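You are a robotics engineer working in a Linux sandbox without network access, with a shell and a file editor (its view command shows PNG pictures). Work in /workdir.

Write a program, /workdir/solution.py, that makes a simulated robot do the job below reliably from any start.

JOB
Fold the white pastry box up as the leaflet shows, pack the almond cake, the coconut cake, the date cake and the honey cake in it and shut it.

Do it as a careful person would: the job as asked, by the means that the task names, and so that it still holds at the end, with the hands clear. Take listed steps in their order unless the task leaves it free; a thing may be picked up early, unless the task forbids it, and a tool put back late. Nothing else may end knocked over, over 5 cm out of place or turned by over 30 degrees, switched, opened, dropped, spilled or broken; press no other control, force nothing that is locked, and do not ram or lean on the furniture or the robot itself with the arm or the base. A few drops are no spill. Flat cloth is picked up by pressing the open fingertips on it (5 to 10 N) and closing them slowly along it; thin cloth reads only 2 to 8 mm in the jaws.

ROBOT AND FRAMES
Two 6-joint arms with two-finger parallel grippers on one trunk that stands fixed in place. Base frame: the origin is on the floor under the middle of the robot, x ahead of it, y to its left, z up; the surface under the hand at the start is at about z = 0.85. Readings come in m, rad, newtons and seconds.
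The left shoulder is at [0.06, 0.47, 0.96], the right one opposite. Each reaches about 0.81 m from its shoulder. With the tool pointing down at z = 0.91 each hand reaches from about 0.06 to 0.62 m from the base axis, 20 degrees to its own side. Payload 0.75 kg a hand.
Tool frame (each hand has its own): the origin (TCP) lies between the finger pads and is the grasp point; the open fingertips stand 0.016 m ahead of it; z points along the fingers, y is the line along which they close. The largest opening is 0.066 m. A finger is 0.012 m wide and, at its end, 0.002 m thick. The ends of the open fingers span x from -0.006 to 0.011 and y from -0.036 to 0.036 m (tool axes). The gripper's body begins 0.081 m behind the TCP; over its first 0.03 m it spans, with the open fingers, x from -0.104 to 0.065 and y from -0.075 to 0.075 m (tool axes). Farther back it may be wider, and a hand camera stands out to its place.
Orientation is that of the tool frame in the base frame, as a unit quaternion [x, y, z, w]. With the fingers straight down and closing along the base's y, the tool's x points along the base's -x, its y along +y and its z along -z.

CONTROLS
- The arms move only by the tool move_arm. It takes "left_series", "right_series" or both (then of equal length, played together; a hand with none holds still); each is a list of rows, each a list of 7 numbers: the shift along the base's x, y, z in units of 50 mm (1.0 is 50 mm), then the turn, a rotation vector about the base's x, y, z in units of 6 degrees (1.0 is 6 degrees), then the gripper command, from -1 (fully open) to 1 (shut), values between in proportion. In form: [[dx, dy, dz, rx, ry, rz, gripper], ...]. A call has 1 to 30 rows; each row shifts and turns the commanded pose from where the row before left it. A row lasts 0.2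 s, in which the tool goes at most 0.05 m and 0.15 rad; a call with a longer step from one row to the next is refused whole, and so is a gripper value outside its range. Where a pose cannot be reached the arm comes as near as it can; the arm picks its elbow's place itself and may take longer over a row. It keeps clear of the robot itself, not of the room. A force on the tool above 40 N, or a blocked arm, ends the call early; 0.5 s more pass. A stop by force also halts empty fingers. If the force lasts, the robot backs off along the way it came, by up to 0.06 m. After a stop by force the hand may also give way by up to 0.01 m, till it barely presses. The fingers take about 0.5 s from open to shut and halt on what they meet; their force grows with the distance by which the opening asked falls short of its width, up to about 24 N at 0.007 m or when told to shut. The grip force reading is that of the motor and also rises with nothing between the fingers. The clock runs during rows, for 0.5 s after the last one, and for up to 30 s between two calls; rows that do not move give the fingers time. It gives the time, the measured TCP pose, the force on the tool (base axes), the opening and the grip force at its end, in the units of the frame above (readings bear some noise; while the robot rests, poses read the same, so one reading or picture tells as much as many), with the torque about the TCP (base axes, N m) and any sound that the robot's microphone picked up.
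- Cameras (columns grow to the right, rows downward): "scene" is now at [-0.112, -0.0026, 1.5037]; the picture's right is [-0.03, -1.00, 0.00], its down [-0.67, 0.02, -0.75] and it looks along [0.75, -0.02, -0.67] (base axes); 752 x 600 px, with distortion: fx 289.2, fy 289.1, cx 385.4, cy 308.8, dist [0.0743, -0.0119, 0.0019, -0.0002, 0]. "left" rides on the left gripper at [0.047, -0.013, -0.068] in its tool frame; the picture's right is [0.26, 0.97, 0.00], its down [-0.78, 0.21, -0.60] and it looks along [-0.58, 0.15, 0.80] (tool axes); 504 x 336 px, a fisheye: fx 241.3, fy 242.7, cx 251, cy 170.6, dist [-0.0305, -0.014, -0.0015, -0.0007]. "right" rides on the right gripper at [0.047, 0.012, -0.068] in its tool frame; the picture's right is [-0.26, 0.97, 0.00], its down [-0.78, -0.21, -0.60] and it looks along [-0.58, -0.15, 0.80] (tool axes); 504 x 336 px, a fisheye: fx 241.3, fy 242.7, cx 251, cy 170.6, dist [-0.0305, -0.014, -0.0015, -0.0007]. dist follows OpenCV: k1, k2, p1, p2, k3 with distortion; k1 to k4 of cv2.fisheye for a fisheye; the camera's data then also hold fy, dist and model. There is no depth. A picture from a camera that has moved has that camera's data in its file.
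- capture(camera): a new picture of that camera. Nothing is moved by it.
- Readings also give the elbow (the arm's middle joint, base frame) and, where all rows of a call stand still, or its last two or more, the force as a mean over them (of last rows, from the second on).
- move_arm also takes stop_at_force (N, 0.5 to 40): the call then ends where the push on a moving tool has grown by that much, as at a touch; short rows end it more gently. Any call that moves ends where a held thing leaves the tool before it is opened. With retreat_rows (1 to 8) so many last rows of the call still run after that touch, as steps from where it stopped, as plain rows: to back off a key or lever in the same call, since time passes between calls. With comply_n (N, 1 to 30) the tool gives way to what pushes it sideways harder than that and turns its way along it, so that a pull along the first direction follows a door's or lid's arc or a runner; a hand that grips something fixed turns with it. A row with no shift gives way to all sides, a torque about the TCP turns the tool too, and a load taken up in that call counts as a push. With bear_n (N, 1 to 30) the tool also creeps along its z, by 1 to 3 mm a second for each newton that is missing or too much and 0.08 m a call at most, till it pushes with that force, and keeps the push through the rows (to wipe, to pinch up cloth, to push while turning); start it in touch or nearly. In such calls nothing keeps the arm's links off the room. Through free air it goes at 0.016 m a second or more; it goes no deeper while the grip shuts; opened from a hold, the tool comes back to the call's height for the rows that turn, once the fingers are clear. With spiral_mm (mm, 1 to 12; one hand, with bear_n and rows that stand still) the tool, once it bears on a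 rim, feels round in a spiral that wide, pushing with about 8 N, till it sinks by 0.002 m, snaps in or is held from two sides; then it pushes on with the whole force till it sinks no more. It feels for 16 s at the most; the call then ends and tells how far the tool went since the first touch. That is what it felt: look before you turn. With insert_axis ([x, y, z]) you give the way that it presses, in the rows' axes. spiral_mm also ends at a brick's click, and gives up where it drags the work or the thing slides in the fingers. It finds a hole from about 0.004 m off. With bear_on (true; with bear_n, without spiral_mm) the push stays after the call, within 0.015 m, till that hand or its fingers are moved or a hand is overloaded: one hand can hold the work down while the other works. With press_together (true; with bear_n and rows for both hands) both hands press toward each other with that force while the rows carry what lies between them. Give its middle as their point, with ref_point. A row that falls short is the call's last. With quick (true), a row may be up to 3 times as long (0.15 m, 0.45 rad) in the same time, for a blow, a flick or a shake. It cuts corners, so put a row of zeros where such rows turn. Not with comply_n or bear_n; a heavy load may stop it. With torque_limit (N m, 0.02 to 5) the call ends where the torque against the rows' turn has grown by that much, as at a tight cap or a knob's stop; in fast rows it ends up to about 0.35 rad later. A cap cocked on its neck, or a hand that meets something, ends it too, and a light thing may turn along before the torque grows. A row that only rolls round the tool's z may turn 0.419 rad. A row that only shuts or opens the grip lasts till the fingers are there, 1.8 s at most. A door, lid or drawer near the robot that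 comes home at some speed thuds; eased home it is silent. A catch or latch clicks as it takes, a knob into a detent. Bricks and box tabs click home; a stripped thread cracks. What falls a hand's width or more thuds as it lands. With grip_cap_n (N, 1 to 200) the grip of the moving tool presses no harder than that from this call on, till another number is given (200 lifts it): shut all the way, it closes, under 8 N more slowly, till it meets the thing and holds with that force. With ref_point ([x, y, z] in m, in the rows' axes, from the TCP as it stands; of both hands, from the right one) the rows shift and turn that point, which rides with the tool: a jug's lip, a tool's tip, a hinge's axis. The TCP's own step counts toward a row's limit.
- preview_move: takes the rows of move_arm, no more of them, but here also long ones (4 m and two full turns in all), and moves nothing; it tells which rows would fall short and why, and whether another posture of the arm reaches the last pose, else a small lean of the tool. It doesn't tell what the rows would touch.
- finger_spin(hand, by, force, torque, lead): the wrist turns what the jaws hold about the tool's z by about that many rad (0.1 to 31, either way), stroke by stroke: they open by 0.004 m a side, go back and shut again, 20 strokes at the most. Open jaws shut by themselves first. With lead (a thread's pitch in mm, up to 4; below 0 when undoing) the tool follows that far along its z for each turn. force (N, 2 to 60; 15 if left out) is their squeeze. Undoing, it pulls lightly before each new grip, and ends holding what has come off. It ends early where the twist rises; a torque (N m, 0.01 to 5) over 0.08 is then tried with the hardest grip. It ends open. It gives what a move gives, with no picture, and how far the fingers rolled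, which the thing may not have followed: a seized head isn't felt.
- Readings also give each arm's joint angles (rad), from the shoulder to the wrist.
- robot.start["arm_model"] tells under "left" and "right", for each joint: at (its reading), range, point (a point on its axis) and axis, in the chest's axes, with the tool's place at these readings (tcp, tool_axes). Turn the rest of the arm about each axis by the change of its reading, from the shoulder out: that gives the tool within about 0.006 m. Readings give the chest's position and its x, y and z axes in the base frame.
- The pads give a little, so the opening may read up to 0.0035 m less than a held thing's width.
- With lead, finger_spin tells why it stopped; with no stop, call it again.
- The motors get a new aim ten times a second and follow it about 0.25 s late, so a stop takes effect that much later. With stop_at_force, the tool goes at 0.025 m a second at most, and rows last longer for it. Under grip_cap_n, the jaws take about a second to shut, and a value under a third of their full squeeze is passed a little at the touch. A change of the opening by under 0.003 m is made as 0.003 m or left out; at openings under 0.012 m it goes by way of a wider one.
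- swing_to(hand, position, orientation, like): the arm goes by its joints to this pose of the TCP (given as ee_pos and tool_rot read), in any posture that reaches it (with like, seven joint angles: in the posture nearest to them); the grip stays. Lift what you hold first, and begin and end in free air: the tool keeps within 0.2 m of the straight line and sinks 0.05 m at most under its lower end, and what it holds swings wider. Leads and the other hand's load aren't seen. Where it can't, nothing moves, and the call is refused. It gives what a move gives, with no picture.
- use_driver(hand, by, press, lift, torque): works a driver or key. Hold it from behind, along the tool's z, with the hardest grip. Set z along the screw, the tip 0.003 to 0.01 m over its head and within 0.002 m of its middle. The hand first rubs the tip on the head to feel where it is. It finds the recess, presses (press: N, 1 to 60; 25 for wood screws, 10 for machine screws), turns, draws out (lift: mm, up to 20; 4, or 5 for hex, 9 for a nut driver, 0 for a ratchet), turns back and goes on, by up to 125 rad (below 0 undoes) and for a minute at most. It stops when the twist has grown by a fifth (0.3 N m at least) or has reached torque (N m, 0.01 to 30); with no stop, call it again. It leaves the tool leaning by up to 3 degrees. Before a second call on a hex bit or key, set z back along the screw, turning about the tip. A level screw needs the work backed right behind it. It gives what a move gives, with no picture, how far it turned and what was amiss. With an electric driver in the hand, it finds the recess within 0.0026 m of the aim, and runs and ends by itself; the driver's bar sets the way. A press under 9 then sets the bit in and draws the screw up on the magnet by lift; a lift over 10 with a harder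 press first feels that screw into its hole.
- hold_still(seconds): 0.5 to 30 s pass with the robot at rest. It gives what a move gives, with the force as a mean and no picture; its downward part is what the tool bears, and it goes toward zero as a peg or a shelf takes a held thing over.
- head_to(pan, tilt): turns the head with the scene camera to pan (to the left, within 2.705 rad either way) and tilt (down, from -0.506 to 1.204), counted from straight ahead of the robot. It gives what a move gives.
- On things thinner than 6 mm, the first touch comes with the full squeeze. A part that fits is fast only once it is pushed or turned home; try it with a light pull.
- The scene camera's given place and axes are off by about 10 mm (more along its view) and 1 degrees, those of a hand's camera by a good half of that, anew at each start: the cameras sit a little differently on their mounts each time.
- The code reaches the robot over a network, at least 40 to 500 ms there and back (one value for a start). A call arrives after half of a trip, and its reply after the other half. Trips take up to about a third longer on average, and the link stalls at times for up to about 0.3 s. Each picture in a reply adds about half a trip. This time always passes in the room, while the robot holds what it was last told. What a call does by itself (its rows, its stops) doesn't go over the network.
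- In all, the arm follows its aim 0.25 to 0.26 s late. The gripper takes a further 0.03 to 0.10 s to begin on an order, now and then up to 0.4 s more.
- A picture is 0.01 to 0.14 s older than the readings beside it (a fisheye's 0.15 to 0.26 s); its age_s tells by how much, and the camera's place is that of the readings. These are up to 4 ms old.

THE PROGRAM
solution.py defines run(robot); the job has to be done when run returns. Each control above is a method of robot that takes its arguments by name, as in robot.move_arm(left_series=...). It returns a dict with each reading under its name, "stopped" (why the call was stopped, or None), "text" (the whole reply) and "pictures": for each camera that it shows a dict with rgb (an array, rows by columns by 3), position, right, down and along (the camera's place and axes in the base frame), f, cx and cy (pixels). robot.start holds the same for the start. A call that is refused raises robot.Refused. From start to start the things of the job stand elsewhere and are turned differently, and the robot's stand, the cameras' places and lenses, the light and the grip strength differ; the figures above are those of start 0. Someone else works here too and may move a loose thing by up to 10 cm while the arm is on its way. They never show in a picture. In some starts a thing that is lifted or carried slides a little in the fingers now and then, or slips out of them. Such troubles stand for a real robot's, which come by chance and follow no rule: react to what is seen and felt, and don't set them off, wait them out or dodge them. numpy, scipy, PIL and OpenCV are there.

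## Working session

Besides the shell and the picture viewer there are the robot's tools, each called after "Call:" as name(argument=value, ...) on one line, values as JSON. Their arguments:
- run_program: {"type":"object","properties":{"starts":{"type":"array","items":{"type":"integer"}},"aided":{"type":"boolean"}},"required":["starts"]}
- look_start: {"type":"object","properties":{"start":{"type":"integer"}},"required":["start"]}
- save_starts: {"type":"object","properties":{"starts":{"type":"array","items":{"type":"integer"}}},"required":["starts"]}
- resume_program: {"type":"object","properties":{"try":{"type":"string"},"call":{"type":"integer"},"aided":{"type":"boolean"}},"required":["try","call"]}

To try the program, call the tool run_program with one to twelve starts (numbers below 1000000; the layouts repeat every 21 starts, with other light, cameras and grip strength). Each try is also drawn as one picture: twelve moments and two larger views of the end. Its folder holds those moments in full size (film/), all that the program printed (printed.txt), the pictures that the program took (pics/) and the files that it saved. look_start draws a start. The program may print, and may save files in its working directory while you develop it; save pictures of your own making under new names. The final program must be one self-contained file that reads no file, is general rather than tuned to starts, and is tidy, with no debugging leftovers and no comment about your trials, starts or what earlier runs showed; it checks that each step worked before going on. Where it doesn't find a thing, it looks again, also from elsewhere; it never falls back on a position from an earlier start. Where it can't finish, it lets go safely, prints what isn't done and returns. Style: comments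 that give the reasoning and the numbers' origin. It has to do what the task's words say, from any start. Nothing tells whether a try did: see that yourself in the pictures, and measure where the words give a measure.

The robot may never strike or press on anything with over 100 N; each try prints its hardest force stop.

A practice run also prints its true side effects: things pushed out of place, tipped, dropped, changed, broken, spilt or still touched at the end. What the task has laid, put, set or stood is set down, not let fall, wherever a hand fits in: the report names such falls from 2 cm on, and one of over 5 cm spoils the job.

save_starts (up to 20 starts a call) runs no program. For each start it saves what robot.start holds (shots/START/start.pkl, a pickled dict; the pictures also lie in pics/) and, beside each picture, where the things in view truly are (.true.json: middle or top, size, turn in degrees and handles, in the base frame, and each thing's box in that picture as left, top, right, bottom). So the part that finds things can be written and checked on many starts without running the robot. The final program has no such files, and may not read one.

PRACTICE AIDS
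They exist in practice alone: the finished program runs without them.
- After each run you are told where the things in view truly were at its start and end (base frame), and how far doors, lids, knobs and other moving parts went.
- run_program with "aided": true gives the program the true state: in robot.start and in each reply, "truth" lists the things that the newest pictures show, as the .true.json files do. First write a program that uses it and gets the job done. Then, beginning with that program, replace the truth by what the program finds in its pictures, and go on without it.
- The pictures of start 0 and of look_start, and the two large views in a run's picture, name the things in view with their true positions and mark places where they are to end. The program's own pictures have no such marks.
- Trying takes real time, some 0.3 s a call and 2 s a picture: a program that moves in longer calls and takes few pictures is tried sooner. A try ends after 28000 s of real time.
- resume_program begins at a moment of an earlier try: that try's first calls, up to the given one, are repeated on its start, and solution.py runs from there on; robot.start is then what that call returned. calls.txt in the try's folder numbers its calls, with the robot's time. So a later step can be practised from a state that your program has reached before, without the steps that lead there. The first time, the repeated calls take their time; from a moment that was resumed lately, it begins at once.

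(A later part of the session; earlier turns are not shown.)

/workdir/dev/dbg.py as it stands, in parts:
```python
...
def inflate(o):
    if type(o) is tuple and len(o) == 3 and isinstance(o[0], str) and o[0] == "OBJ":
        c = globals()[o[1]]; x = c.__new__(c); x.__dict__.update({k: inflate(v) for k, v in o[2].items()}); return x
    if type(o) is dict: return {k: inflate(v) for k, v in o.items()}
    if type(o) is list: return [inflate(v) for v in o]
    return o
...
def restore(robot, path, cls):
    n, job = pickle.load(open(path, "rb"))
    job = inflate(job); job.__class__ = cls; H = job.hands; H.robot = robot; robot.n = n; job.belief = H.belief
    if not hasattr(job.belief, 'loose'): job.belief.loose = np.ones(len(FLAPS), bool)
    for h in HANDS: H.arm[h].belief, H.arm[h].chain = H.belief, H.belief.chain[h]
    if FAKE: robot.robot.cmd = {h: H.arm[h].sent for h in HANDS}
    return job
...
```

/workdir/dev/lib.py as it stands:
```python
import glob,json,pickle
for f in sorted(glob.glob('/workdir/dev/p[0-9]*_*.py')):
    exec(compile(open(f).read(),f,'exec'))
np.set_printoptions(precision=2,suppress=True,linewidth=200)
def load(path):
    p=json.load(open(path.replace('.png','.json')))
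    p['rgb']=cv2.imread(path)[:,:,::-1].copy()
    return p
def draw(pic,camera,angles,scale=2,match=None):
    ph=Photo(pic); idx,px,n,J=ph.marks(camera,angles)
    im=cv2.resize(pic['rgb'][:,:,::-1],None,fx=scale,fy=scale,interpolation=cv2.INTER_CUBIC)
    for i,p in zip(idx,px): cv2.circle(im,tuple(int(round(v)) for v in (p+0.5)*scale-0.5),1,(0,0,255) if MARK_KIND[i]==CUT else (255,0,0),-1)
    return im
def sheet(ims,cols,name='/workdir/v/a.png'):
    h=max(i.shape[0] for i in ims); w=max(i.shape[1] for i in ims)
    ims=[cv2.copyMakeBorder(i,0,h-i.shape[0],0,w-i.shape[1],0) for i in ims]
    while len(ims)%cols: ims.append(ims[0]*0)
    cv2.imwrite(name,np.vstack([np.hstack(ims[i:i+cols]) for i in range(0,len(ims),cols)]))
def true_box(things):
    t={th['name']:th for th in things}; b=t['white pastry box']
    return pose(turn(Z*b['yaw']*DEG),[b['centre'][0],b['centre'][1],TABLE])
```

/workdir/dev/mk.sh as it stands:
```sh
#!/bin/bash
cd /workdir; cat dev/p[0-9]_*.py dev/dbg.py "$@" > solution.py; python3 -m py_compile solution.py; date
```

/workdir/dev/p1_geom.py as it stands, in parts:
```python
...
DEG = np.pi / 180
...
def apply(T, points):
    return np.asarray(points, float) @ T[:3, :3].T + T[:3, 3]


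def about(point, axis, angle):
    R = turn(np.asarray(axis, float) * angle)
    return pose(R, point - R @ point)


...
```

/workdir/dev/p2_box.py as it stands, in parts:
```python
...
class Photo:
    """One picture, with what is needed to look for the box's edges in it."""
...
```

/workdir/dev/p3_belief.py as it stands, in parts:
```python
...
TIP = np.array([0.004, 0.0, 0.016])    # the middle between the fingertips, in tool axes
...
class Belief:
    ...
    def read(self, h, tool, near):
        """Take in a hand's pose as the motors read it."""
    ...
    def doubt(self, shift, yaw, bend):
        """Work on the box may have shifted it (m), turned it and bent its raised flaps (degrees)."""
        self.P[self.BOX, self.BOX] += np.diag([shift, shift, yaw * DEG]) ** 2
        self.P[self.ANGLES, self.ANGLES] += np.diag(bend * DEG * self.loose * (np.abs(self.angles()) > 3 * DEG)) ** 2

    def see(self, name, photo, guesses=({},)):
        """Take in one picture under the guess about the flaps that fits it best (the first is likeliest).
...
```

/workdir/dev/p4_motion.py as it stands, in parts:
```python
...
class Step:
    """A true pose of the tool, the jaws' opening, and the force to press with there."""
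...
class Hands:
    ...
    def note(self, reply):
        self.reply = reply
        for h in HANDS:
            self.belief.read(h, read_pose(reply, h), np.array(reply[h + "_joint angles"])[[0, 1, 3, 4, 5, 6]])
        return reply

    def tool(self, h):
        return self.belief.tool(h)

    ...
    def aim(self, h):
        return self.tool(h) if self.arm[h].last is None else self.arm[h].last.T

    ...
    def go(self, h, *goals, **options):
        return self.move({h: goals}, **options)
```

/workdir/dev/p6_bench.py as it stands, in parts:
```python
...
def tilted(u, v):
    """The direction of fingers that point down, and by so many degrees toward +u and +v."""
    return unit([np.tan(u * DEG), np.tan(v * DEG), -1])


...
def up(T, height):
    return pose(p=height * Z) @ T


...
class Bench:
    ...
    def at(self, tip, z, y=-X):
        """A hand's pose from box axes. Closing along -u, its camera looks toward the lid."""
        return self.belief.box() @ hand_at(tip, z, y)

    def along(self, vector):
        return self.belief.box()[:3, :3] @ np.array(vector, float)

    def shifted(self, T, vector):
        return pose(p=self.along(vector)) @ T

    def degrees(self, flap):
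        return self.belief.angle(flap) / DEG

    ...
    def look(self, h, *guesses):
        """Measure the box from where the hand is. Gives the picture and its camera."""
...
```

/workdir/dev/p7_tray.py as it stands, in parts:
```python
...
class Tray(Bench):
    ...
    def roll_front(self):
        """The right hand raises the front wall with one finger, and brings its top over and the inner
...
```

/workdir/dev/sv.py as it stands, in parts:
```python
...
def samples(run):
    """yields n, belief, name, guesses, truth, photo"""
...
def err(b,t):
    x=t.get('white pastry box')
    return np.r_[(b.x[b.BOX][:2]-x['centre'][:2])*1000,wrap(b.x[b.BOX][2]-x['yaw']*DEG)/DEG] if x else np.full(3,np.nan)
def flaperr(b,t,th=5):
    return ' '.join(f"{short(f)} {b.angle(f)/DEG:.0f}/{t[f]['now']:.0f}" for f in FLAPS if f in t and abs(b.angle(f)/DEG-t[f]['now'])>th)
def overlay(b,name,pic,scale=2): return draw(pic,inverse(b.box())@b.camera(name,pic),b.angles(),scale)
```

```bash
cd /workdir; for r in 053_start71 053_start72 055_start81; do echo "## $r"; sed -n '/== roll_front/,/view_front/p' runs/$r/out.txt | cut -c1-170 | head -22; done; grep -c "catch_tabs" runs/05[03]*/out.txt | tr '\n' ' '
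```

```text
## 053_start71
== roll_front call 83
[84 170s] roll_front:1417 R 34,-60,65 off -1,-1,3 F 4,-6,0 op 68.3 L -27,34,2 off -3,-1,-2 F 2,2,23 op 0.0 | fr=91  
[85 172s] roll_front:1422 R 36,-58,30 off 1,1,-1 F 4,-2,3 op 44.4 | box=367,90,-87 in=103 to=9  
[86 174s] roll_front:1424 R 37,-67,17 off 2,3,-1 F 6,-9,1 op 18.5 | box=368,90,-87 in=133 lfe=90 rfe=90 to=30  
[87 176s] roll_front:1428 R 37,-67,17 off 2,4,2 F -2,3,2 op 17.5 | in=132 to=31  
[88 179s] catch_tabs:1438 L -58,-71,63 off 0,-2,-2 F 3,4,-1 op 0.0 | box=364,91,-87 in=131 to=33  
  (89) see left 0.71 0.1s err -1,0,-1 to 53/33 in 125/131
[90 182s] catch_tabs:1441 L -59,-70,51 off -1,-1,1 F 0,1,20 op 0.0 | box=364,91,-87/t1 ba=-1 in=128 ls=92 to=41  
[91 184s] catch_tabs:1445 R 36,-72,16 off 0,-2,0 F -5,3,2 op 12.9 L -59,-70,50 off -1,-1,0 F 1,1,25 op 0.0 | box=364,92,-87/t2 in=126 rs=91 to=47  
[92 186s] catch_tabs:1445 R 36,-75,15 off 0,-5,-1 F 8,-7,0 op 11.3 | box=363,91,-88/t1 in=122 to=56  
[93 187s] catch_tabs:1445 R 36,-75,14 off -1,-5,-2 F -5,3,2 op 8.9 | box=362,91,-88/t2 in=120 to=60  
[94 189s] catch_tabs:1445 R 36,-76,14 off -1,-5,-2 F 8,-7,0 op 9.9 | box=362,91,-88 ba=0 fr=90 in=112 to=68  
[95 190s] catch_tabs:1445 R 36,-76,14 off -1,-5,-2 F -6,3,2 op 8.9 | box=362,91,-88/t1 ba=-1 in=111 to=69  
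[96 192s] catch_tabs:1445 R 36,-77,13 off -1,-6,-3 F 6,-6,-1 op 9.9 | box=362,91,-88 ba=0 in=102 to=78  
[97 194s] catch_tabs:1445 R 35,-76,13 off -1,-5,-3 F -8,4,1 op 9.1 | box=362,91,-88/t1 ba=-1 to=79  
[98 195s] catch_tabs:1445 R 36,-77,13 off -1,-6,-3 F 6,-6,-2 op 9.9 | box=361,91,-89 ba=0 in=100 to=80 click, click 
[99 197s] catch_tabs:1448 R 58,-68,57 off 2,2,-4 F -8,5,-0 op 35.0 | ba=-1 in=98 to=82  
[100 198s] catch_tabs:1449 L -57,-69,89 off 1,0,-1 F -1,1,-3 op 0.0 | ba=0 fr=89 to=81  
[101 202s] view_front:1466 L -79,-75,86 off 1,0,1 F 0,1,-3 op 0.0 R 81,-74,83 off 1,1,-2 F -6,4,-1 op 0.0 |   
## 053_start72
== roll_front call 97
[98 207s] roll_front:1417 R 35,-60,64 off 0,-1,2 F 4,-5,1 op 68.4 L -27,35,3 off -3,0,0 F 1,1,23 op 0.0 | fr=91 rfe=91  
[99 209s] roll_front:1422 R 35,-58,31 off 0,1,1 F 6,-3,3 op 44.2 | box=369,100,-88 in=102 to=8  
[100 212s] roll_front:1424 R 34,-68,19 off -1,2,1 F 6,-8,4 op 18.1 | box=369,101,-88 in=130 lfe=90 rfe=90 rs=90 to=34  
[101 215s] roll_front:1428 R 34,-68,18 off -1,2,3 F -7,5,2 op 15.5 | to=36  
[102 218s] catch_tabs:1438 L -58,-70,64 off 0,-1,-1 F 3,4,-1 op 0.0 | box=369,100,-88 in=128 to=41  
  (103) see left 0.60 0.1s err -4,-3,-1 to 55/41
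[104 221s] catch_tabs:1441 L -59,-69,50 off -1,0,0 F 2,4,20 op 0.0 | box=369,100,-88/t1 ba=-1 in=124 ls=91 to=52  
[105 222s] catch_tabs:1445 R 34,-72,17 off 0,-2,0 F -5,2,1 op 9.4 L -59,-70,50 off -1,-1,0 F 3,4,23 op 0.0 | box=368,100,-88/t1 in=121 rs=91 to=58  
[106 224s] catch_tabs:1445 R 34,-75,17 off 0,-4,0 F 8,-6,1 op 9.8 | box=367,99,-89/t1 fr=90 in=119 to=60  
[107 226s] catch_tabs:1445 R 33,-74,16 off 0,-3,-1 F -7,3,2 op 8.7 | box=367,100,-89/t2 in=117 to=62  
[108 228s] catch_tabs:1445 R 33,-75,16 off -1,-4,-1 F 8,-6,0 op 9.8 | box=366,100,-89 ba=0 in=110 to=70  
[109 230s] catch_tabs:1445 R 33,-74,15 off -1,-3,-2 F -7,3,2 op 9.1 | box=366,100,-89/t1 ba=-1 in=109 to=71  
[110 232s] catch_tabs:1445 R 32,-75,15 off -1,-4,-2 F 5,-5,0 op 10.1 | box=366,100,-89 ba=0 in=100 to=80 click, click 
[111 233s] catch_tabs:1448 R 55,-69,59 off 1,2,-3 F -9,4,-1 op 34.8 | box=366,101,-89/t1 ba=-1 fr=89 in=98 to=81  
[112 235s] catch_tabs:1449 L -58,-69,90 off 0,0,0 F -1,1,-3 op 0.0 | box=366,101,-89 ba=0  
[113 239s] view_front:1466 L -79,-74,86 off 1,1,1 F 1,2,-2 op 0.0 R 81,-74,82 off 1,1,-3 F -7,5,-1 op 0.0 |   
## 055_start81
== roll_front call 110
[111 243s] roll_front:1420 R 34,-57,65 off -1,3,3 F 8,-6,1 op 68.2 L -24,39,15 off 0,4,12 F -3,-4,14 op 0.0 | box=368,109,-87 fr=82 in=47  
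[112 245s] roll_front:1425 R 34,-59,31 off -1,0,1 F 5,-3,3 op 44.3 | fr=79 in=86 lfe=91 to=32  
[113 248s] roll_front:1427 R 33,-64,22 off -2,6,4 F 2,-1,1 op 15.9 | box=368,109,-86 fr=90 in=126 lfe=90 ls=88 rbe=90 rfe=90 rs=90 to=40  STOP in row 8 (right hand): the 
[114 249s] roll_front:1427 R 34,-64,22 off -1,6,4 F -5,0,4 op 15.7 L -24,39,15 off 0,4,11 F -3,0,24 op 0.0 | box=368,109,-87  
[115 251s] roll_front:1431 R 34,-64,21 off -1,6,5 F -13,8,1 op 13.6 | box=368,108,-86 fr=91 to=43  
[116 253s] catch_tabs:1441 L -58,-71,66 off 0,-2,1 F 3,4,-1 op 0.0 | box=365,106,-87 in=125 ls=89 to=47  
  (117) see left 0.60 0.1s err -2,-11,-1 to 57/47 in 129/125 lbe 88/92
[118 256s] catch_tabs:1444 L -65,-72,38 off -7,-3,-12 F 1,3,10 op 0.0 | box=359,110,-83 to=45  
[119 258s] catch_tabs:1448 R 27,-73,20 off 0,-1,0 F -8,4,0 op 13.1 L -64,-72,38 off -6,-3,-12 F 2,4,16 op 0.0 | box=358,109,-83 to=47  
[120 259s] catch_tabs:1448 R 27,-76,23 off 0,-4,3 F 8,-6,0 op 12.4 | box=357,108,-84/t2 in=123 to=52  
[121 261s] catch_tabs:1448 R 27,-75,19 off 0,-3,-1 F -7,4,2 op 10.8 | box=358,110,-84/t1 ba=-1 in=122 to=54  
[122 262s] catch_tabs:1448 R 26,-77,22 off -1,-6,2 F 9,-7,0 op 10.5 | box=356,109,-84/t2 ba=0 in=121 to=57  
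[123 264s] catch_tabs:1448 R 26,-75,19 off -1,-3,-1 F -8,4,1 op 10.2 | box=357,111,-83/t1 ba=-1  
[124 266s] catch_tabs:1448 R 25,-79,22 off -2,-7,2 F 8,-6,0 op 9.4 | box=355,108,-85/t2 ba=0 in=120 to=59  
[125 267s] catch_tabs:1448 R 26,-78,20 off -1,-6,0 F -7,3,1 op 9.0 | box=355,109,-85/t1 ls=88  
[126 269s] catch_tabs:1448 R 25,-80,21 off -2,-8,1 F 10,-8,1 op 9.2 | box=354,108,-85/t2 to=60  
[127 271s] catch_tabs:1448 R 25,-78,19 off -2,-6,-2 F -7,3,1 op 9.0 | box=355,110,-85/t1 ba=-1  
[128 272s] catch_tabs:1448 R 24,-80,20 off -3,-9,0 F 8,-7,0 op 9.2 | box=354,109,-85/t2 ba=0 in=119  
[129 274s] catch_tabs:1448 R 24,-79,19 off -3,-7,-2 F -8,3,1 op 9.0 | box=355,110,-85/t1 in=120  
[130 276s] catch_tabs:1448 R 24,-81,21 off -3,-9,1 F 8,-8,0 op 9.2 | box=353,109,-86/t2 ba=1 in=119  
[131 277s] catch_tabs:1448 R 24,-79,19 off -3,-7,-1 F -9,3,1 op 9.0 | box=354,110,-85/t2 ba=0 in=120  
runs/050_start64/out.txt:12 runs/050_start65/out.txt:10 runs/050_start66/out.txt:10 runs/050_start67/out.txt:10 runs/050_start68/out.txt:10 runs/050_start75/out.txt:11 runs/050_start80/out.txt:10 runs/050_start82/out.txt:12 runs/053_start101/out.txt:10 runs/053_start69/out.txt:10 runs/053_start70/out.txt:12 runs/053_start71/out.txt:12 runs/053_start72/out.txt:10 runs/053_start73/out.txt:10 runs/053_start74/out.txt:12 runs/053_start87/out.txt:10 
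```

```bash
cd /workdir; sed -n 55,110p runs/054_start76/calls.txt | awk '{printf "%s:%s:%s ", $1,$2,substr($4,1,1)} END{print ""}'; sed -n 88,207p dev/p4_motion.py
```

```text
55:140.6:c 56:142.3:m 57:145.0:m 58:149.6:m 59:151.8:m 60:157.3:m 61:159.4:m 62:161.5:m 63:162.0:c 64:165.4:m 65:167.0:m 66:169.3:m 67:169.9:c 68:173.5:m 69:174.0:c 70:177.2:m 71:178.9:m 72:181.1:m 73:181.7:c 74:183.4:m 75:186.4:m 76:190.4:m 77:191.1:c 78:195.0:m 79:197.7:m 80:202.0:m 81:205.9:m 82:208.2:m 83:213.1:m 84:213.6:c 85:216.6:m 86:220.9:m 87:223.6:m 88:226.7:m 89:229.7:m 90:232.8:m 91:233.3:c 92:236.5:m 93:238.8:m 94:240.7:m 95:242.7:m 96:244.9:m 97:247.0:m 98:249.0:m 99:250.9:m 100:252.8:m 101:257.3:m 102:258.0:c 103:259.1:c 104:261.3:m 105:263.3:m 106:265.0:m 107:266.9:m 108:267.5:c 109:268.6:c 110:271.8:m 
            q = q - error
            q = q + self.chain.forward(q)[1][:3].T @ step.push / STIFFNESS
            self.way = np.clip(self.way + (q - reached) / (0.1 * DEG), -1, 1)
            reached = q
            goal = pose(p=self.bias) @ self.chain.forward(q + self.chain.sag(q) + FRICTION * self.way)[0]
            d = difference(goal, self.sent)
            n = int(max(np.linalg.norm(d[:3]) / 0.049, np.linalg.norm(d[3:]) / 0.147)) + 1
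            rows += [np.r_[d[:3] / 0.05 / n, d[3:] / (6 * DEG) / n, max(-1, 1 - 2 * step.gap / OPEN)].tolist()] * n
            owners += [k] * n
            self.sent = goal
        self.last, self.wanted, self.gap = steps[-1], reached, steps[-1].gap
        return rows, owners

    def learn(self):
        """In free air, what the hand misses by beyond its scatter of 1 mm is an error in `sent`."""
        miss = difference(self.chain.forward(self.belief.q[self.h])[0], self.chain.forward(self.wanted)[0])
        variance = self.doubt**2 + 0.0004**2
        gain = variance / (variance + 0.001**2)
        self.sent = pose(turn(gain * miss[3:]) @ self.sent[:3, :3], self.sent[:3, 3] + gain * miss[:3])
        self.doubt = np.sqrt((1 - gain) * variance)


class Hands:
    """Moves the hands to true poses (as the belief has them) and takes the pictures."""

    def __init__(self, robot):
        self.robot = robot
        self.belief = Belief(robot.start)
        self.note(robot.start)
        self.settled, self.clicks, self.holding = True, 0, {}
        self.arm = {h: Arm(h, self.belief) for h in HANDS}

    def note(self, reply):
        self.reply = reply
        for h in HANDS:
            self.belief.read(h, read_pose(reply, h), np.array(reply[h + "_joint angles"])[[0, 1, 3, 4, 5, 6]])
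        return reply

    def tool(self, h):
        return self.belief.tool(h)

    def tip(self, h):
        return apply(self.tool(h), TIP)

    def aim(self, h):
        return self.tool(h) if self.arm[h].last is None else self.arm[h].last.T

    def stray(self, h):
        """How far the fingertips are from where they were last aimed."""
        return self.tip(h) - apply(self.aim(h), TIP)

    def force(self, h):
        return np.array(self.reply.get(h + "_mean force", self.reply[h + "_ft_force"]))

    def opening(self, h):
        return self.reply[h + "_opening"] * JAW

    def trim(self, h, axes=(1, 1, 0)):
        """Under load the hand strays from its aim: lead the next rows by most of that."""
        self.arm[h].bias = self.arm[h].bias - 0.8 * np.array(axes) * self.stray(h)

    def untrim(self, h):
        self.arm[h].bias = np.zeros(3)

    def photo(self, name):
        if not self.settled:    # a picture is up to 0.26 s old, and the arm follows 0.25 s late
            self.note(self.robot.hold_still(seconds=0.5))
            self.settled = True
        pic = self.robot.capture(camera=name)["pictures"][name]
        if name in HANDS:    # the hand may have crept since its last reading
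            self.belief.read(name, given_pose(pic) @ inverse(self.belief.given_mount[name]), self.belief.q[name])
        return Photo(pic)

    def move(self, goals, stride=0.038, swing=0.12, rest=0, free=False, carrying=False, **options):
        """Go through the goals ({hand: poses or steps}); `free` says that the hands end in free air.
        Gives the reason of a stop, or None."""
        for h in goals:
            self.holding.pop(h, None)
        steps = {h: self.arm[h].line(goals[h], stride, swing) for h in goals}
        for _ in range(3):
            for h, hold in self.holding.items():
                if self.arm[h].last is None or not np.allclose(self.arm[h].last.push, hold.push):
                    steps[h] = self.arm[h].line([hold], stride, swing)
            stopped, steps = self.play(steps, rest, options)
            holders = [h for h in self.holding if stopped and h + " hand" in stopped]
            for h in holders:
                self.holding[h].push *= 0.8
            # Card that bends away between the jaws is taken for a dropped thing. That, and a
            # holding hand's overload, are no reason to leave the working hand halfway.
            if not (holders or stopped and "left the tool" in stopped and not carrying):
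                break
        self.settled = rest >= 2 and not stopped
        for h in goals:
            if free and not stopped:
                self.arm[h].learn()
        return stopped

    def play(self, steps, rest, options):
        """Send the steps. Gives the reason of a stop and the steps that it left undone."""
        joints = {h: self.arm[h].joints(steps[h]) for h in steps}
        series, owners = {}, {}
        for h in steps:
            series[h], owners[h] = self.arm[h].rows(steps[h], joints[h])
        n = max(map(len, series.values())) + rest
        for h in series:
            series[h] += [[0.0] * 6 + series[h][-1][6:]] * (n - len(series[h]))
        for i in range(0, n, 30):
            reply = self.note(self.robot.move_arm(**{h + "_series": series[h][i:i + 30] for h in series}, **options))
            self.clicks += str(reply.get("heard")).count("click")
            if reply["stopped"]:
                row = re.search(r"row (\d+)", reply["stopped"])
                row = i + int(row[1]) - 1 if row else i
                for h in HANDS:
                    self.arm[h].rebase(0.7, 0.006)    # a stop sets the command anew
                return reply["stopped"], {h: steps[h][owners[h][min(row, len(owners[h]) - 1)]:] for h in steps}
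        return None, {}

    def go(self, h, *goals, **options):
        return self.move({h: goals}, **options)
```

```bash
cd /workdir; ls runs/055_start76/pics | grep png | tr '\n' ' ' | cut -c1-600; echo; cat dev/sv.py | head -40; sed -n 1,80p runs/055_start76/out.txt | grep see | cut -c1-110
```

```text
000_left.png 000_right.png 000_scene.png 002_left.png 004_right.png 007_right.png 011_left.png 015_left.png 031_left.png 045_left.png 050_right.png 066_right.png 074_right.png 079_right.png 082_left.png 092_left.png 097_left.png 099_left.png 104_left.png 109_left.png 117_right.png 126_left.png 148_left.png 149_right.png 151_right.png 161_left.png 182_left.png 183_right.png 185_right.png 193_left.png 214_left.png 215_right.png 218_right.png 227_left.png 247_left.png 248_right.png 251_scene.png 

exec(open('/workdir/dev/lib.py').read())
import os,time
src=open('/workdir/dev/dbg.py').read()
ALIAS=eval(src.split("ALIAS = ")[1].split("\n")[0])
exec(src[src.index("def things("):src.index("SHOWN = {}")]); exec(src[src.index("def inflate("):src.index("def save(")])
def samples(run):
    """yields n, belief, name, guesses, truth, photo"""
    d=glob.glob('/workdir/runs/'+run)[0]
    log=pickle.load(open(d+'/log.pkl','rb'))
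    caps=[l[0] for l in log if l[1]=='capture']
    fs=[f for f in sorted(glob.glob(d+'/pics/*.png'),key=lambda f:int(os.path.basename(f).split('_')[0])) if '/000_' not in f]
    fs=fs[-len(caps):]
    for n,f in zip(caps,fs):
        if os.path.exists(f'{d}/see_{n}.pkl'):
            b,name,guesses,truth=pickle.load(open(f'{d}/see_{n}.pkl','rb'))
            if name in f: yield n,b,name,guesses,things({'truth':truth or []}),f
def err(b,t):
    x=t.get('white pastry box')
    return np.r_[(b.x[b.BOX][:2]-x['centre'][:2])*1000,wrap(b.x[b.BOX][2]-x['yaw']*DEG)/DEG] if x else np.full(3,np.nan)
def flaperr(b,t,th=5):
    return ' '.join(f"{short(f)} {b.angle(f)/DEG:.0f}/{t[f]['now']:.0f}" for f in FLAPS if f in t and abs(b.angle(f)/DEG-t[f]['now'])>th)
def overlay(b,name,pic,scale=2): return draw(pic,inverse(b.box())@b.camera(name,pic),b.angles(),scale)
  (0) see scene 0.82 0.2s box 347,67,-109
  (2) see left 0.82 0.4s err -6,-2,0
  (3) see right 0.82 0.4s err -7,-4,0
  (8) see left 0.85 0.2s err -4,-5,0
  (11) see left 0.76 0.1s err -4,-5,0
  (23) see left 0.74 0.9s err -3,-4,0
  (33) see left 0.68 0.8s err -4,-7,0 lfe -38/-42
  (36) see right 0.74 0.3s err -4,-6,0
  (48) see right 0.65 0.8s err -4,-4,0
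  (54) see right 0.70 0.2s err -4,-6,0
  (58) see right 0.70 0.1s err -4,-6,0
  (60) see left 0.77 0.2s err -1,-8,0
  (68) see left 0.67 0.2s err -2,-6,0
  (72) see left 0.67 0.2s err -3,-7,0
```

```bash
cd /workdir; cat dev/p3_belief.py
```

```text
# ---------------------------------------------------------------- what is known, and how well

TIP = np.array([0.004, 0.0, 0.016])    # the middle between the fingertips, in tool axes
SEEN, SURE = 0.4, 0.58                 # a right fit lays 0.5 to 0.9 of the marks on edges
JUMP_COST, GUESS_COST = 8, 3           # in marks that meet an edge
JUMPS = [r * np.array([np.cos(a), np.sin(a)]) for r, n in ((0, 1), (0.022, 6), (0.044, 10))
         for a in np.linspace(0, 2 * np.pi, n, endpoint=False)]
JAW = 1.035                            # the fingertips' true gap for each metre of the reading


def finger_marks(opening):
    """Points and directions on the three edges that outline each finger for its hand camera."""
    half = opening / JAW / 2
    edges = [((0.0086, half + 0.0019, 0.016), (0.206, 0.422, -1), np.linspace(0.003, 0.028, 12)),
             ((-0.001, half - 0.0004, 0.016), (-0.355, 0.095, -1), np.linspace(0.003, 0.045, 14)),
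             ((0.0086, half - 0.0004, 0.016), (-1, 0, 0), np.linspace(0.0024, 0.0072, 5))]
    marks = [(TIP + JAW * ((np.array(p) + t * np.array(d)) * (1, s, 1) - TIP), unit(d) * (1, s, 1),
              (0.006, s * (half + 0.003), -0.004))
             for s in (1, -1) for p, d, ts in edges for t in ts]
    return map(np.array, zip(*marks))


def fit_mount(photo, mount, opening, rng):
    """Shift the camera on its hand till the black fingers lie where the picture shows them."""
    points, directions, cores = finger_marks(opening)
    pic, shift, sd = photo.pic, np.zeros(3), 0.006
    for reach, spread in ((45, 1), (20, 0.35), (6, 0.1), (3, 0), (3, 0)):
        camera = pose(p=shift) @ mount
        px = project(pic, camera, points)
        along = unit(project(pic, camera, points + 1e-3 * directions) - px)
        normal = np.c_[-along[:, 1], along[:, 0]]
        normal *= np.sign(((px - project(pic, camera, cores)) * normal).sum(1))[:, None]
        A = np.stack([((project(pic, camera, points - 1e-4 * e) - px) * normal).sum(1) for e in (X, Y, Z)], 1) * sd / 1e-4
        s = np.arange(-reach - 3, reach + 3.01, 0.5)
        profile = photo.sample(photo.grey, px[:, None] + s[:, None] * normal[:, None])
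        rise = gaussian_filter1d(profile, 1.8, order=1, mode="nearest") * 5 * (np.roll(profile, 5, 1) < 110)
        offset, strength = peaks(rise, s)
        merit = strength**2 / (strength**2 + 400)
        if spread:
            shift = shift + sd * search(A, offset, merit, shift / sd, spread, 15 * spread, reach, rng)
        else:
            w = merit[:, 0] / (1 + offset[:, 0] ** 2)
            shift = shift + sd * np.linalg.solve(A.T @ (w[:, None] * A) + np.eye(3), A.T @ (w * offset[:, 0]))
    return pose(p=shift) @ mount


class Belief:
    """A Kalman filter over the robot's errors and the box's state, fed with pictures of the box.

    Each arm has fixed errors of its joints' zeros, a smaller part that changes with the
    posture, and a lean of its camera. The head camera has a fixed error of its own."""

    ZERO = {"left": slice(0, 6), "right": slice(6, 12)}
    WANDER = {"left": slice(12, 18), "right": slice(18, 24)}
    LEAN = {"left": slice(24, 30), "right": slice(30, 36), "scene": slice(36, 42)}
    BOX, ANGLES = slice(42, 45), slice(45, 45 + len(FLAPS))
    WANDER_SD = np.array([0.2, 0.2, 0.25, 0.3, 0.35, 0.3]) * DEG

    def __init__(self, start):
        chest = np.array(start["chest position"])
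        self.chain = {h: Chain(start["arm_model"][h], chest) for h in HANDS}
        self.given_mount = {h: inverse(read_pose(start, h)) @ given_pose(start["pictures"][h]) for h in HANDS}
        self.mount = {}
        self.loose = np.ones(len(FLAPS), bool)
        self.q = {h: self.chain[h].at for h in HANDS}
        self.rng = np.random.default_rng(0)
        self.x = np.zeros(45 + len(FLAPS))
        zero, lean = np.array([1.5, 1.2, 1.5, 2.5, 2.5, 2.5]) * DEG, [0.0008] * 3 + [0.006] * 3
        sd = np.r_[zero, zero, self.WANDER_SD, self.WANDER_SD, lean, lean, 0.007, 0.007, 0.012, [DEG] * 3,
                   0.02, 0.02, 0.08, np.full(len(FLAPS), 0.2 * DEG)]
        self.P = np.diag(sd**2)

    def read(self, h, tool, near):
        """Take in a hand's pose as the motors read it."""
        q = self.chain[h].solve(tool, near)[0]
        # What changes with the posture is forgotten over about 0.6 rad of travel.
        keep = np.ones(len(self.x))
        keep[self.WANDER[h]] = np.exp(-np.linalg.norm((q - self.q[h]) * (1, 1, 1, 0.6, 0.6, 0.3)) / 0.6)
        self.x *= keep
        self.P *= np.outer(keep, keep)
        self.P[self.WANDER[h], self.WANDER[h]] += np.diag((1 - keep[self.WANDER[h]] ** 2) * self.WANDER_SD**2)
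        self.q[h] = q

    def error(self, h, x=None):
        x = self.x if x is None else x
        return x[self.ZERO[h]] + x[self.WANDER[h]]

    def tool(self, h, x=None):
        return self.chain[h].forward(self.q[h] + self.error(h, x))[0]

    def box(self, x=None):
        bx, by, yaw = (self.x if x is None else x)[self.BOX]
        return pose(turn(yaw * Z), (bx, by, TABLE))

    def angles(self):
        return self.x[self.ANGLES].copy()

    def angle(self, flap):
        return self.x[self.ANGLES][FLAPS.index(flap)]

    def camera(self, name, pic, x=None):
        x = self.x if x is None else x
        if name == "scene":
            return given_pose(pic) @ nudge(x[self.LEAN[name]])
        # The fingers fix the camera but for a turn about their tips.
        return self.tool(name, x) @ pose(p=TIP) @ nudge(x[self.LEAN[name]]) @ pose(p=-TIP) @ self.mount[name]

    def assume(self, where, value, sd):
        """Replace some of the state by a new value that owes nothing to the rest."""
        self.x[where] = value
        self.P[where, :] = self.P[:, where] = 0
        index = np.arange(len(self.x))[where]
        self.P[index, index] = np.square(sd)

    def assume_angles(self, angles):
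        """`angles` gives degrees and their doubt for some flaps."""
        for flap, (degrees, sd) in angles.items():
            self.assume(self.ANGLES.start + FLAPS.index(flap), degrees * DEG, sd * DEG)

    def lock(self, angles):
        """These flaps hold each other from now on, at about these degrees."""
        self.assume_angles({flap: (degrees, 0.5) for flap, degrees in angles.items()})
        self.loose = np.array([flap not in angles for flap in FLAPS])

    def doubt(self, shift, yaw, bend):
        """Work on the box may have shifted it (m), turned it and bent its raised flaps (degrees)."""
        self.P[self.BOX, self.BOX] += np.diag([shift, shift, yaw * DEG]) ** 2
        self.P[self.ANGLES, self.ANGLES] += np.diag(bend * DEG * self.loose * (np.abs(self.angles()) > 3 * DEG)) ** 2

    def see(self, name, photo, guesses=({},)):
        """Take in one picture under the guess about the flaps that fits it best (the first is likeliest).
        Gives the share of the marks in sight that met an edge; under SEEN nothing is changed."""
        before = self.x, self.P

        def fit(guess, jump=None):
            self.x, self.P = before[0].copy(), before[1].copy()
            self.assume_angles(guess)
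            if jump is not None:
                self.x[self.BOX][:2] += jump
                self.doubt(0.01, 5, 0)
            match = self.update(name, photo)
            # A mark with no edge under it speaks against a fit, and so does what is less likely.
            merit = (match - 0.45).sum() - JUMP_COST * (jump is not None) - GUESS_COST * (guess is not guesses[0])
            return merit, match.mean(), self.x, self.P

        lost = self.P[self.BOX, self.BOX][0, 0] > 0.015**2
        fits = [fit(guess) for guess in guesses]
        if max(fits, key=itemgetter(0))[1] < SURE + 0.14 * lost and name != "scene":
            # The box has many parallel edges: if it was shoved, a wrong one may have been taken.
            fits += [fit(guess, jump) for guess in guesses for jump in JUMPS]
        _, share, *after = max(fits, key=itemgetter(0))
        self.x, self.P = after if share >= SEEN else before
        return share

    def update(self, name, photo):
        """Fit the model to the picture and filter the result in. Gives how well each mark met an edge."""
        def relative(x):
            return inverse(self.box(x)) @ self.camera(name, photo.pic, x)

        def change(x):
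            D = seen_from @ inverse(relative(x))
            return np.r_[D[:3, 3], rotvec(D[:3, :3]), x[self.ANGLES] - self.x[self.ANGLES]]

        seen_from = relative(self.x)
        H = np.zeros((6 + len(FLAPS), len(self.x)))
        H[6:, self.ANGLES] = np.eye(len(FLAPS))
        parts = [self.LEAN[name], self.BOX] + ([] if name == "scene" else [self.ZERO[name], self.WANDER[name]])
        for i in np.r_[tuple(parts)]:
            H[:, i] = change(self.x + 1e-5 * np.eye(len(self.x))[i]) / 1e-5
        S = H @ self.P @ H.T + np.diag(np.r_[[0.0004] * 3, [0.003] * 3, np.zeros(len(FLAPS))] ** 2)
        found = photo.fit(seen_from, self.angles(), S, self.rng)
        if found is None:
            return np.zeros(25)
        y, information, match = found
        K = self.P @ H.T @ np.linalg.inv(S)
        target = y
        for _ in range(3):
            x = self.x + K @ target
            target = y + H @ (x - self.x) - change(x)
        P = self.P - K @ (S - np.linalg.inv(np.linalg.inv(S) + information)) @ K.T
        self.x, self.P = x, (P + P.T) / 2
        return match


def read_pose(reply, h):
    return pose(Rotation.from_quat(reply[h + "_tool_rot"]).as_matrix(), reply[h + "_ee_pos"])
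```

```bash
cd /workdir; cat > dev/t_o.py <<'E'
import sys
exec(open('/workdir/dev/sv.py').read())
ims=[]
for a in sys.argv[1:]:
    run,ns=a.split(':'); ns=list(map(int,ns.split(',')))
    for n,b,name,guesses,t,f in samples(run):
        if n in ns:
            b=inflate(b); pic=loadpic(f) if 'loadpic' in globals() else load(f)
            ph=Photo(pic); sh=b.see(name,ph,guesses)
            im=overlay(b,name,pic,2); ims.append(im[60:560,200:840]); print(run,n,name,round(sh,2),err(b,t).round(),flaperr(b,t), 'lean',(b.x[b.LEAN[name]]*[1e3,1e3,1e3,57,57,57]).round(1),'zero',(b.x[b.ZERO[name]]*57).round(1))
while len(ims)%2: ims.append(ims[0]*0)
cv2.imwrite('/workdir/v/a.png',np.vstack([np.hstack(ims[i:i+2]) for i in range(0,len(ims),2)]))
E
grep -n "^def " dev/lib.py; sed -n 1,12p dev/t_w.py; python3 dev/t_o.py 055_start76:96,126 053_start71:89 053_start72:103
```

```text
5:def load(path):
9:def draw(pic,camera,angles,scale=2,match=None):
14:def sheet(ims,cols,name='/workdir/v/a.png'):
19:def true_box(things):
import pickle,glob,sys,re,numpy as np
def th(r): return {t['name'].replace('white pastry box ',''):t for t in r.get('truth',[])}
for d in sorted(glob.glob('runs/053_*')):
    try: L={n:(k,r) for n,_,k,r in pickle.load(open(d+'/log.pkl','rb'))}
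    except Exception: continue
    lines=open(d+'/out.txt').read().split('\n'); idx=[(int(m[1]),l) for l in lines for m in [re.match(r'\[(\d+) \d+s\] fold_wing:',l)] if m]
    out=[]
    for i in range(0,len(idx),6):
        g=idx[i:i+6]
        if len(g)<6: break
        h='right' if ' R ' in g[0][1] else 'left'
        a,b,c=th(L[g[0][0]][1]),th(L[g[1][0]][1]),th(L[g[5][0]][1])
055_start76 96 left 0.58 [-6. -7. -1.] to 50/30 in 123/132 lean [-0.1 -0.   0.2 -0.1  0.4  0.1] zero [ 0.2  0.3 -0.8  1.8  0.4 -3.2]
055_start76 126 left 0.57 [-5. -7. -1.] to 50/60 lean [-0.1 -0.   0.1 -0.1  0.5  0.1] zero [ 0.3  0.2 -0.6  1.7  0.3 -3.2]
053_start71 89 left 0.71 [-1. -0. -1.] to 53/33 in 125/131 lean [-0.1 -0.   0.3 -0.2 -0.1 -0. ] zero [-0.4  0.6 -0.7  0.9  0.6  1.5]
053_start72 103 left 0.6 [-4. -3. -1.] to 55/41 lean [-0.1 -0.2  0.1 -0.3  0.  -0. ] zero [-1.6 -0.3  0.4  5.3 -0.1  2.3]
```

View /workdir/v/a.png

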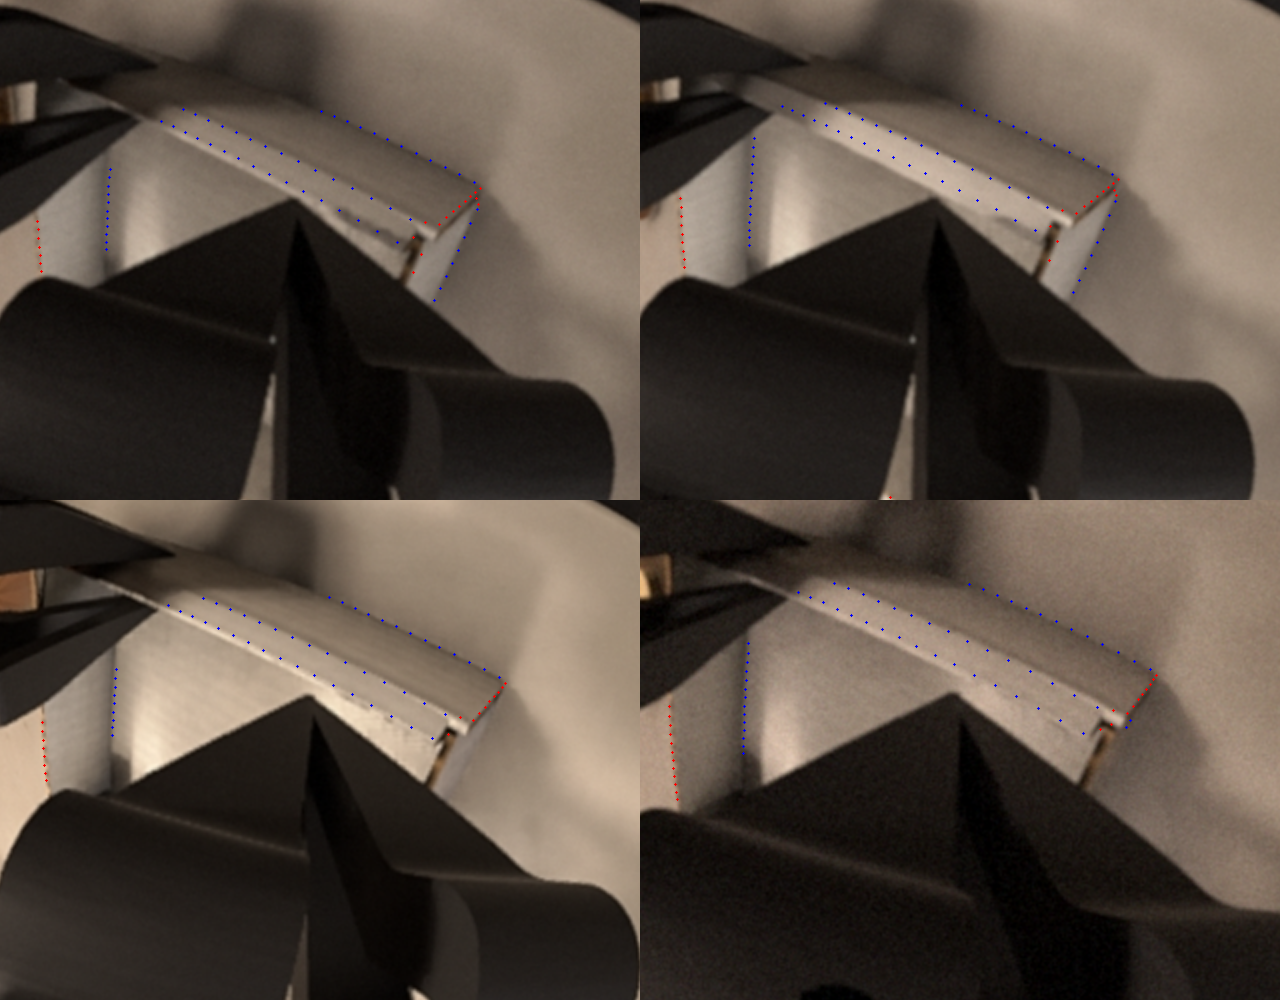

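```bash
cd /workdir; cat > dev/t_r.py <<'E'
import pickle,sys,re,numpy as np
from scipy.spatial.transform import Rotation as Ro
for d in sys.argv[1:]:
    L={n:(k,r) for n,_,k,r in pickle.load(open('runs/'+d+'/log.pkl','rb'))}
    ns=[int(m[1]) for l in open('runs/'+d+'/out.txt') for m in [re.match(r'\[(\d+) \d+s\] catch_tabs:\d+ R',l)] if m][:8]
    R0=Ro.from_quat(L[ns[0]][1]['right_tool_rot'])
    print(d,' | '.join('%4.1f g%.0f L%.0f'%(-np.degrees((Ro.from_quat(L[n][1]['right_tool_rot'])*R0.inv()).as_rotvec())[1],L[n][1]['right_finger_force'],L[n][1]['left_ft_force'][2]) for n in ns))
E
python3 dev/t_r.py 055_start76 053_start71 053_start72 053_start69 053_start70 053_start73 053_start74 053_start87 053_start101 050_start64 050_start82; cat dev/w2.py; grep -n "STIFFNESS =\|FRICTION =\|^CARD\|^ROLL_V\|^WALL\|HALF_V =" dev/p*.py
```

```text
055_start76 -0.0 g10 L26 | -4.2 g12 L27 |  3.5 g12 L30 | -3.7 g15 L27 |  3.5 g11 L28 | -3.9 g14 L27 |  3.7 g11 L30 | -3.9 g14 L27
053_start71 -0.0 g11 L26 | -4.1 g11 L24 |  3.7 g11 L25 | -4.1 g14 L23 |  3.4 g11 L26 | -3.8 g12 L23 |  3.6 g12 L25 | -4.2 g13 L22
053_start72 -0.0 g10 L22 | -3.9 g12 L24 |  3.6 g12 L26 | -4.1 g15 L22 |  3.6 g12 L25 | -4.1 g13 L22 | -0.1 g0 L24
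053_start69 -0.0 g10 L25 | -4.0 g11 L27 |  3.6 g11 L28 | -3.8 g13 L24 |  3.7 g11 L26 | -3.8 g14 L23 | -0.1 g0 L26
053_start70 -0.0 g10 L22 | -4.1 g12 L22 |  3.8 g12 L26 | -4.0 g15 L21 |  3.4 g11 L24 | -4.1 g14 L20 |  3.5 g11 L24 | -4.2 g14 L21
053_start73 -0.0 g11 L25 | -4.3 g11 L24 |  3.7 g10 L25 | -3.9 g14 L24 |  3.5 g11 L26 | -4.3 g14 L22 | -0.1 g0 L25
053_start74 -0.0 g20 L24 | -3.8 g23 L24 |  3.8 g21 L26 | -3.7 g23 L22 |  3.6 g21 L25 | -4.0 g14 L22 |  4.0 g12 L24 | -3.6 g14 L21
053_start87 -0.0 g10 L25 | -3.9 g12 L27 |  3.6 g11 L27 | -4.2 g13 L25 |  3.6 g12 L25 | -4.0 g13 L24 | -0.1 g0 L25
053_start101 -0.0 g10 L27 | -4.2 g11 L24 |  3.6 g11 L28 | -4.1 g13 L26 |  3.7 g12 L27 | -4.0 g13 L24 | -0.4 g0 L26
050_start64 -0.0 g10 L27 | -4.2 g11 L25 |  3.9 g10 L25 | -4.3 g12 L26 |  3.4 g10 L27 | -4.5 g13 L25 |  3.2 g11 L26 | -4.5 g12 L23
050_start82 -0.0 g10 L21 | -4.1 g12 L22 |  3.8 g10 L24 | -4.1 g12 L22 |  3.7 g10 L24 | -4.2 g13 L20 |  3.6 g10 L23 | -3.7 g12 L22

stage(Job, "raise_side", "fold_ears", "crease_front", "roll_front", "fold_lid", "fold_wing", "raise_lid", "bend_tuck", "pack", "shut", "return_salver")
def work(robot):
    job = Job(robot)
    try:
        job.survey(); note("salver", vec(job.salver * 1000), "edge", round(job.edge * 1000), "y", round(job.y * 1000))
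        job.make_room(); job.fold_tray(); job.fold_lid(); job.pack(); job.shut(); job.return_salver(); note("DONE"); print("DONE")
    finally:
        job.let_go(); job.hands.photo("scene")
dev/p1_geom.py:67:FRICTION = np.array([0.33, 0.49, 0.47, 0.16, 0.12, 0.29]) * DEG
dev/p1_geom.py:69:STIFFNESS = np.array([80, 400, 350, 80, 80, 15.0])    # N m per rad, roughly
dev/p2_box.py:7:CARD = 0.0028                      # thickness; the creases lie in the middle of it
dev/p2_box.py:8:HALF_U, HALF_V = 0.0865, 0.0765    # floor panel, middle to crease
dev/p2_box.py:9:WALL = 0.0455                      # crease to rim
dev/p2_box.py:12:ROLL_V = (-0.1214, -0.1283)        # the two creases of the front wall's top
```

```bash
cd /workdir; cat > dev/w5.py <<'E'
import glob
PLAN = [(4, 12, 3, 8), (8, 12, 3, 4), (4, 6, 3, 4), (4, 24, 3, 4), (4, 12, 15, 4)]
def catch(self, pinch):
    hands = self.hands
    def top(height=0.0):
        return self.at((-0.058, -0.069, 0.05 + height), tilted(35, 0))
    hands.go(L, up(hands.aim(L), 0.03), self.shifted(top(0.03), (-0.015, 0.06, 0)), top(0.015), rest=2, free=True)
    self.belief.doubt(0.002, 1, 1)
    self.look(L, {"front": (91, 3), "top": (52, 10), "inner": (122, 10)})
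    hands.go(L, top(0.007), top(), *[Step(top(), push=-force * Z) for force in (10, 20, 20, 30, 30)], rest=2)
    hands.holding[L] = Step(top(), 0.0, -39 * Z)
    pinch = hands.tool(R)
    hands.go(R, Step(pinch, 0.0, -3 * Z), rest=3)
    for amp, cap, down, n in PLAN:
        note("-- plan", amp, cap, down)
        for rock in (-amp, amp) * (n // 2):
            hands.go(R, Step(about(apply(pinch, TIP), self.along(X), rock * DEG) @ pinch, 0.0, -down * Z), rest=3, grip_cap_n=cap)
            if hands.clicks >= 2: return
def work(robot):
    job = restore(robot, "/workdir/runs/055_start76/at_90_roll_front.pkl", Job)
    catch(job, job.roll_front())
E
dev/mk.sh dev/w5.py; ls runs/055_start76/*.pkl | grep at_
```

```text
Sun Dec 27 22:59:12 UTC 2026
runs/055_start76/at_119_roll_front.pkl
runs/055_start76/at_149_roll_front.pkl
runs/055_start76/at_178_roll_front.pkl
runs/055_start76/at_34_raise_side_right.pkl
runs/055_start76/at_48_fold_ears_right.pkl
runs/055_start76/at_60_fold_ears_left.pkl
runs/055_start76/at_72_crease_front.pkl
runs/055_start76/at_90_roll_front.pkl
runs/055_start76/at_9_raise_side_left.pkl
```

Call:
resume_program(try="055_start76", call=90, aided=true)

```text
start 76: the program ran to its end; ended at 300 s after 32 calls; force stops 0; side effects: cake box front is still touched; cake box roll is still touched; cake box inner is still touched; picture: runs/056_start76/film.png
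truly, at the start (base frame, m): white pastry box middle [0.351, 0.066, 0.851], turned -109.0 degrees; almond cake middle [0.397, -0.317, 0.864], turned 16.0 degrees; white pastry box inside top [0.353, 0.066, 0.853], turned -109.0 degrees; coconut cake middle [0.438, -0.244, 0.864], turned -74.0 degrees; date cake middle [0.324, -0.276, 0.863], turned -74.0 degrees; honey cake middle [0.364, -0.203, 0.863], turned 16.0 degrees; white pastry box right side middle [0.315, -0.037, 0.851], turned to 0.0 degrees (shut 90.0, open 0.0); white pastry box front wall middle [0.257, 0.099, 0.851], turned to -0.0 degrees (shut 90.0, open 0.0); white pastry box right front ear middle [0.219, -0.003, 0.851], turned to -0.0 degrees (shut 90.0, open 0.0); white pastry box wall top middle [0.233, 0.107, 0.851], turned to -0.0 degrees (shut 90.0, open 0.0); white pastry box inner wall middle [0.209, 0.116, 0.851], turned to -0.0 degrees (shut 90.0, open 0.0); white pastry box right back ear middle [0.408, -0.069, 0.851], turned to 0.0 degrees (shut 90.0, open 0.0); white pastry box back wall middle [0.445, 0.034, 0.851], turned to -0.0 degrees (shut 90.0, open 0.0); white pastry box left side middle [0.387, 0.169, 0.851], turned to 0.0 degrees (shut 90.0, open 0.0); white pastry box left front ear middle [0.291, 0.203, 0.851], turned to 0.0 degrees (shut 90.0, open 0.0); cake salver middle [0.381, -0.26, 0.853], turned -29.0 degrees
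truly, at the end (base frame, m): white pastry box middle [0.359, 0.032, 0.852], turned -91.0 degrees; almond cake middle [0.397, -0.317, 0.864], turned 16.0 degrees; white pastry box inside top [0.36, 0.032, 0.854], turned -91.0 degrees; coconut cake middle [0.438, -0.244, 0.864], turned -74.0 degrees; date cake middle [0.324, -0.276, 0.863], turned -74.0 degrees; honey cake middle [0.364, -0.203, 0.863], turned 16.0 degrees; white pastry box right front ear middle [0.284, -0.023, 0.873], turned to 89.6 degrees (shut 90.0, open 0.0); white pastry box inner wall middle [0.288, 0.034, 0.877], turned to 109.4 degrees (shut 90.0, open 0.0); white pastry box front wall middle [0.282, 0.034, 0.874], turned to 89.9 degrees (shut 90.0, open 0.0); white pastry box wall top middle [0.285, 0.034, 0.898], turned to 70.7 degrees (shut 90.0, open 0.0); white pastry box left side middle [0.36, 0.118, 0.875], turned to 91.9 degrees (shut 90.0, open 0.0); white pastry box right side middle [0.357, -0.054, 0.875], turned to 91.9 degrees (shut 90.0, open 0.0); white pastry box left back ear middle [0.432, 0.091, 0.874], turned to 92.5 degrees (shut 90.0, open 0.0); white pastry box right back ear middle [0.429, -0.03, 0.874], turned to 92.2 degrees (shut 90.0, open 0.0); white pastry box back wall middle [0.458, 0.03, 0.853], turned to -0.8 degrees (shut 90.0, open 0.0); white pastry box left lid wing middle [0.557, 0.127, 0.852], turned to 0.0 degrees (shut 90.0, open 0.0)
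truly, parts that move: white pastry box right side turns from 90 (shut) to 0 (open) degrees: 0 at the start, 0 to 161.3 on the way, 91.9 at the end; white pastry box front wall turns from 90 (shut) to 0 (open) degrees: -0 at the start, -0 to 90.7 on the way, 89.9 at the end; white pastry box right front ear turns from 90 (shut) to 0 (open) degrees: -0 at the start, -78.8 to 172 on the way, 89.6 at the end; white pastry box wall top turns from 90 (shut) to 0 (open) degrees: -0 at the start, -0 to 70.7 on the way, 70.7 at the end; white pastry box inner wall turns from 90 (shut) to 0 (open) degrees: -0 at the start, -0 to 133.9 on the way, 109.4 at the end; white pastry box right back ear turns from 90 (shut) to 0 (open) degrees: 0 at the start, -78.9 to 172 on the way, 92.2 at the end; white pastry box back wall turns from 90 (shut) to 0 (open) degrees: -0 at the start, -0.9 to 0.4 on the way, -0.8 at the end; white pastry box left side turns from 90 (shut) to 0 (open) degrees: 0 at the start, 0 to 161.4 on the way, 91.9 at the end
```

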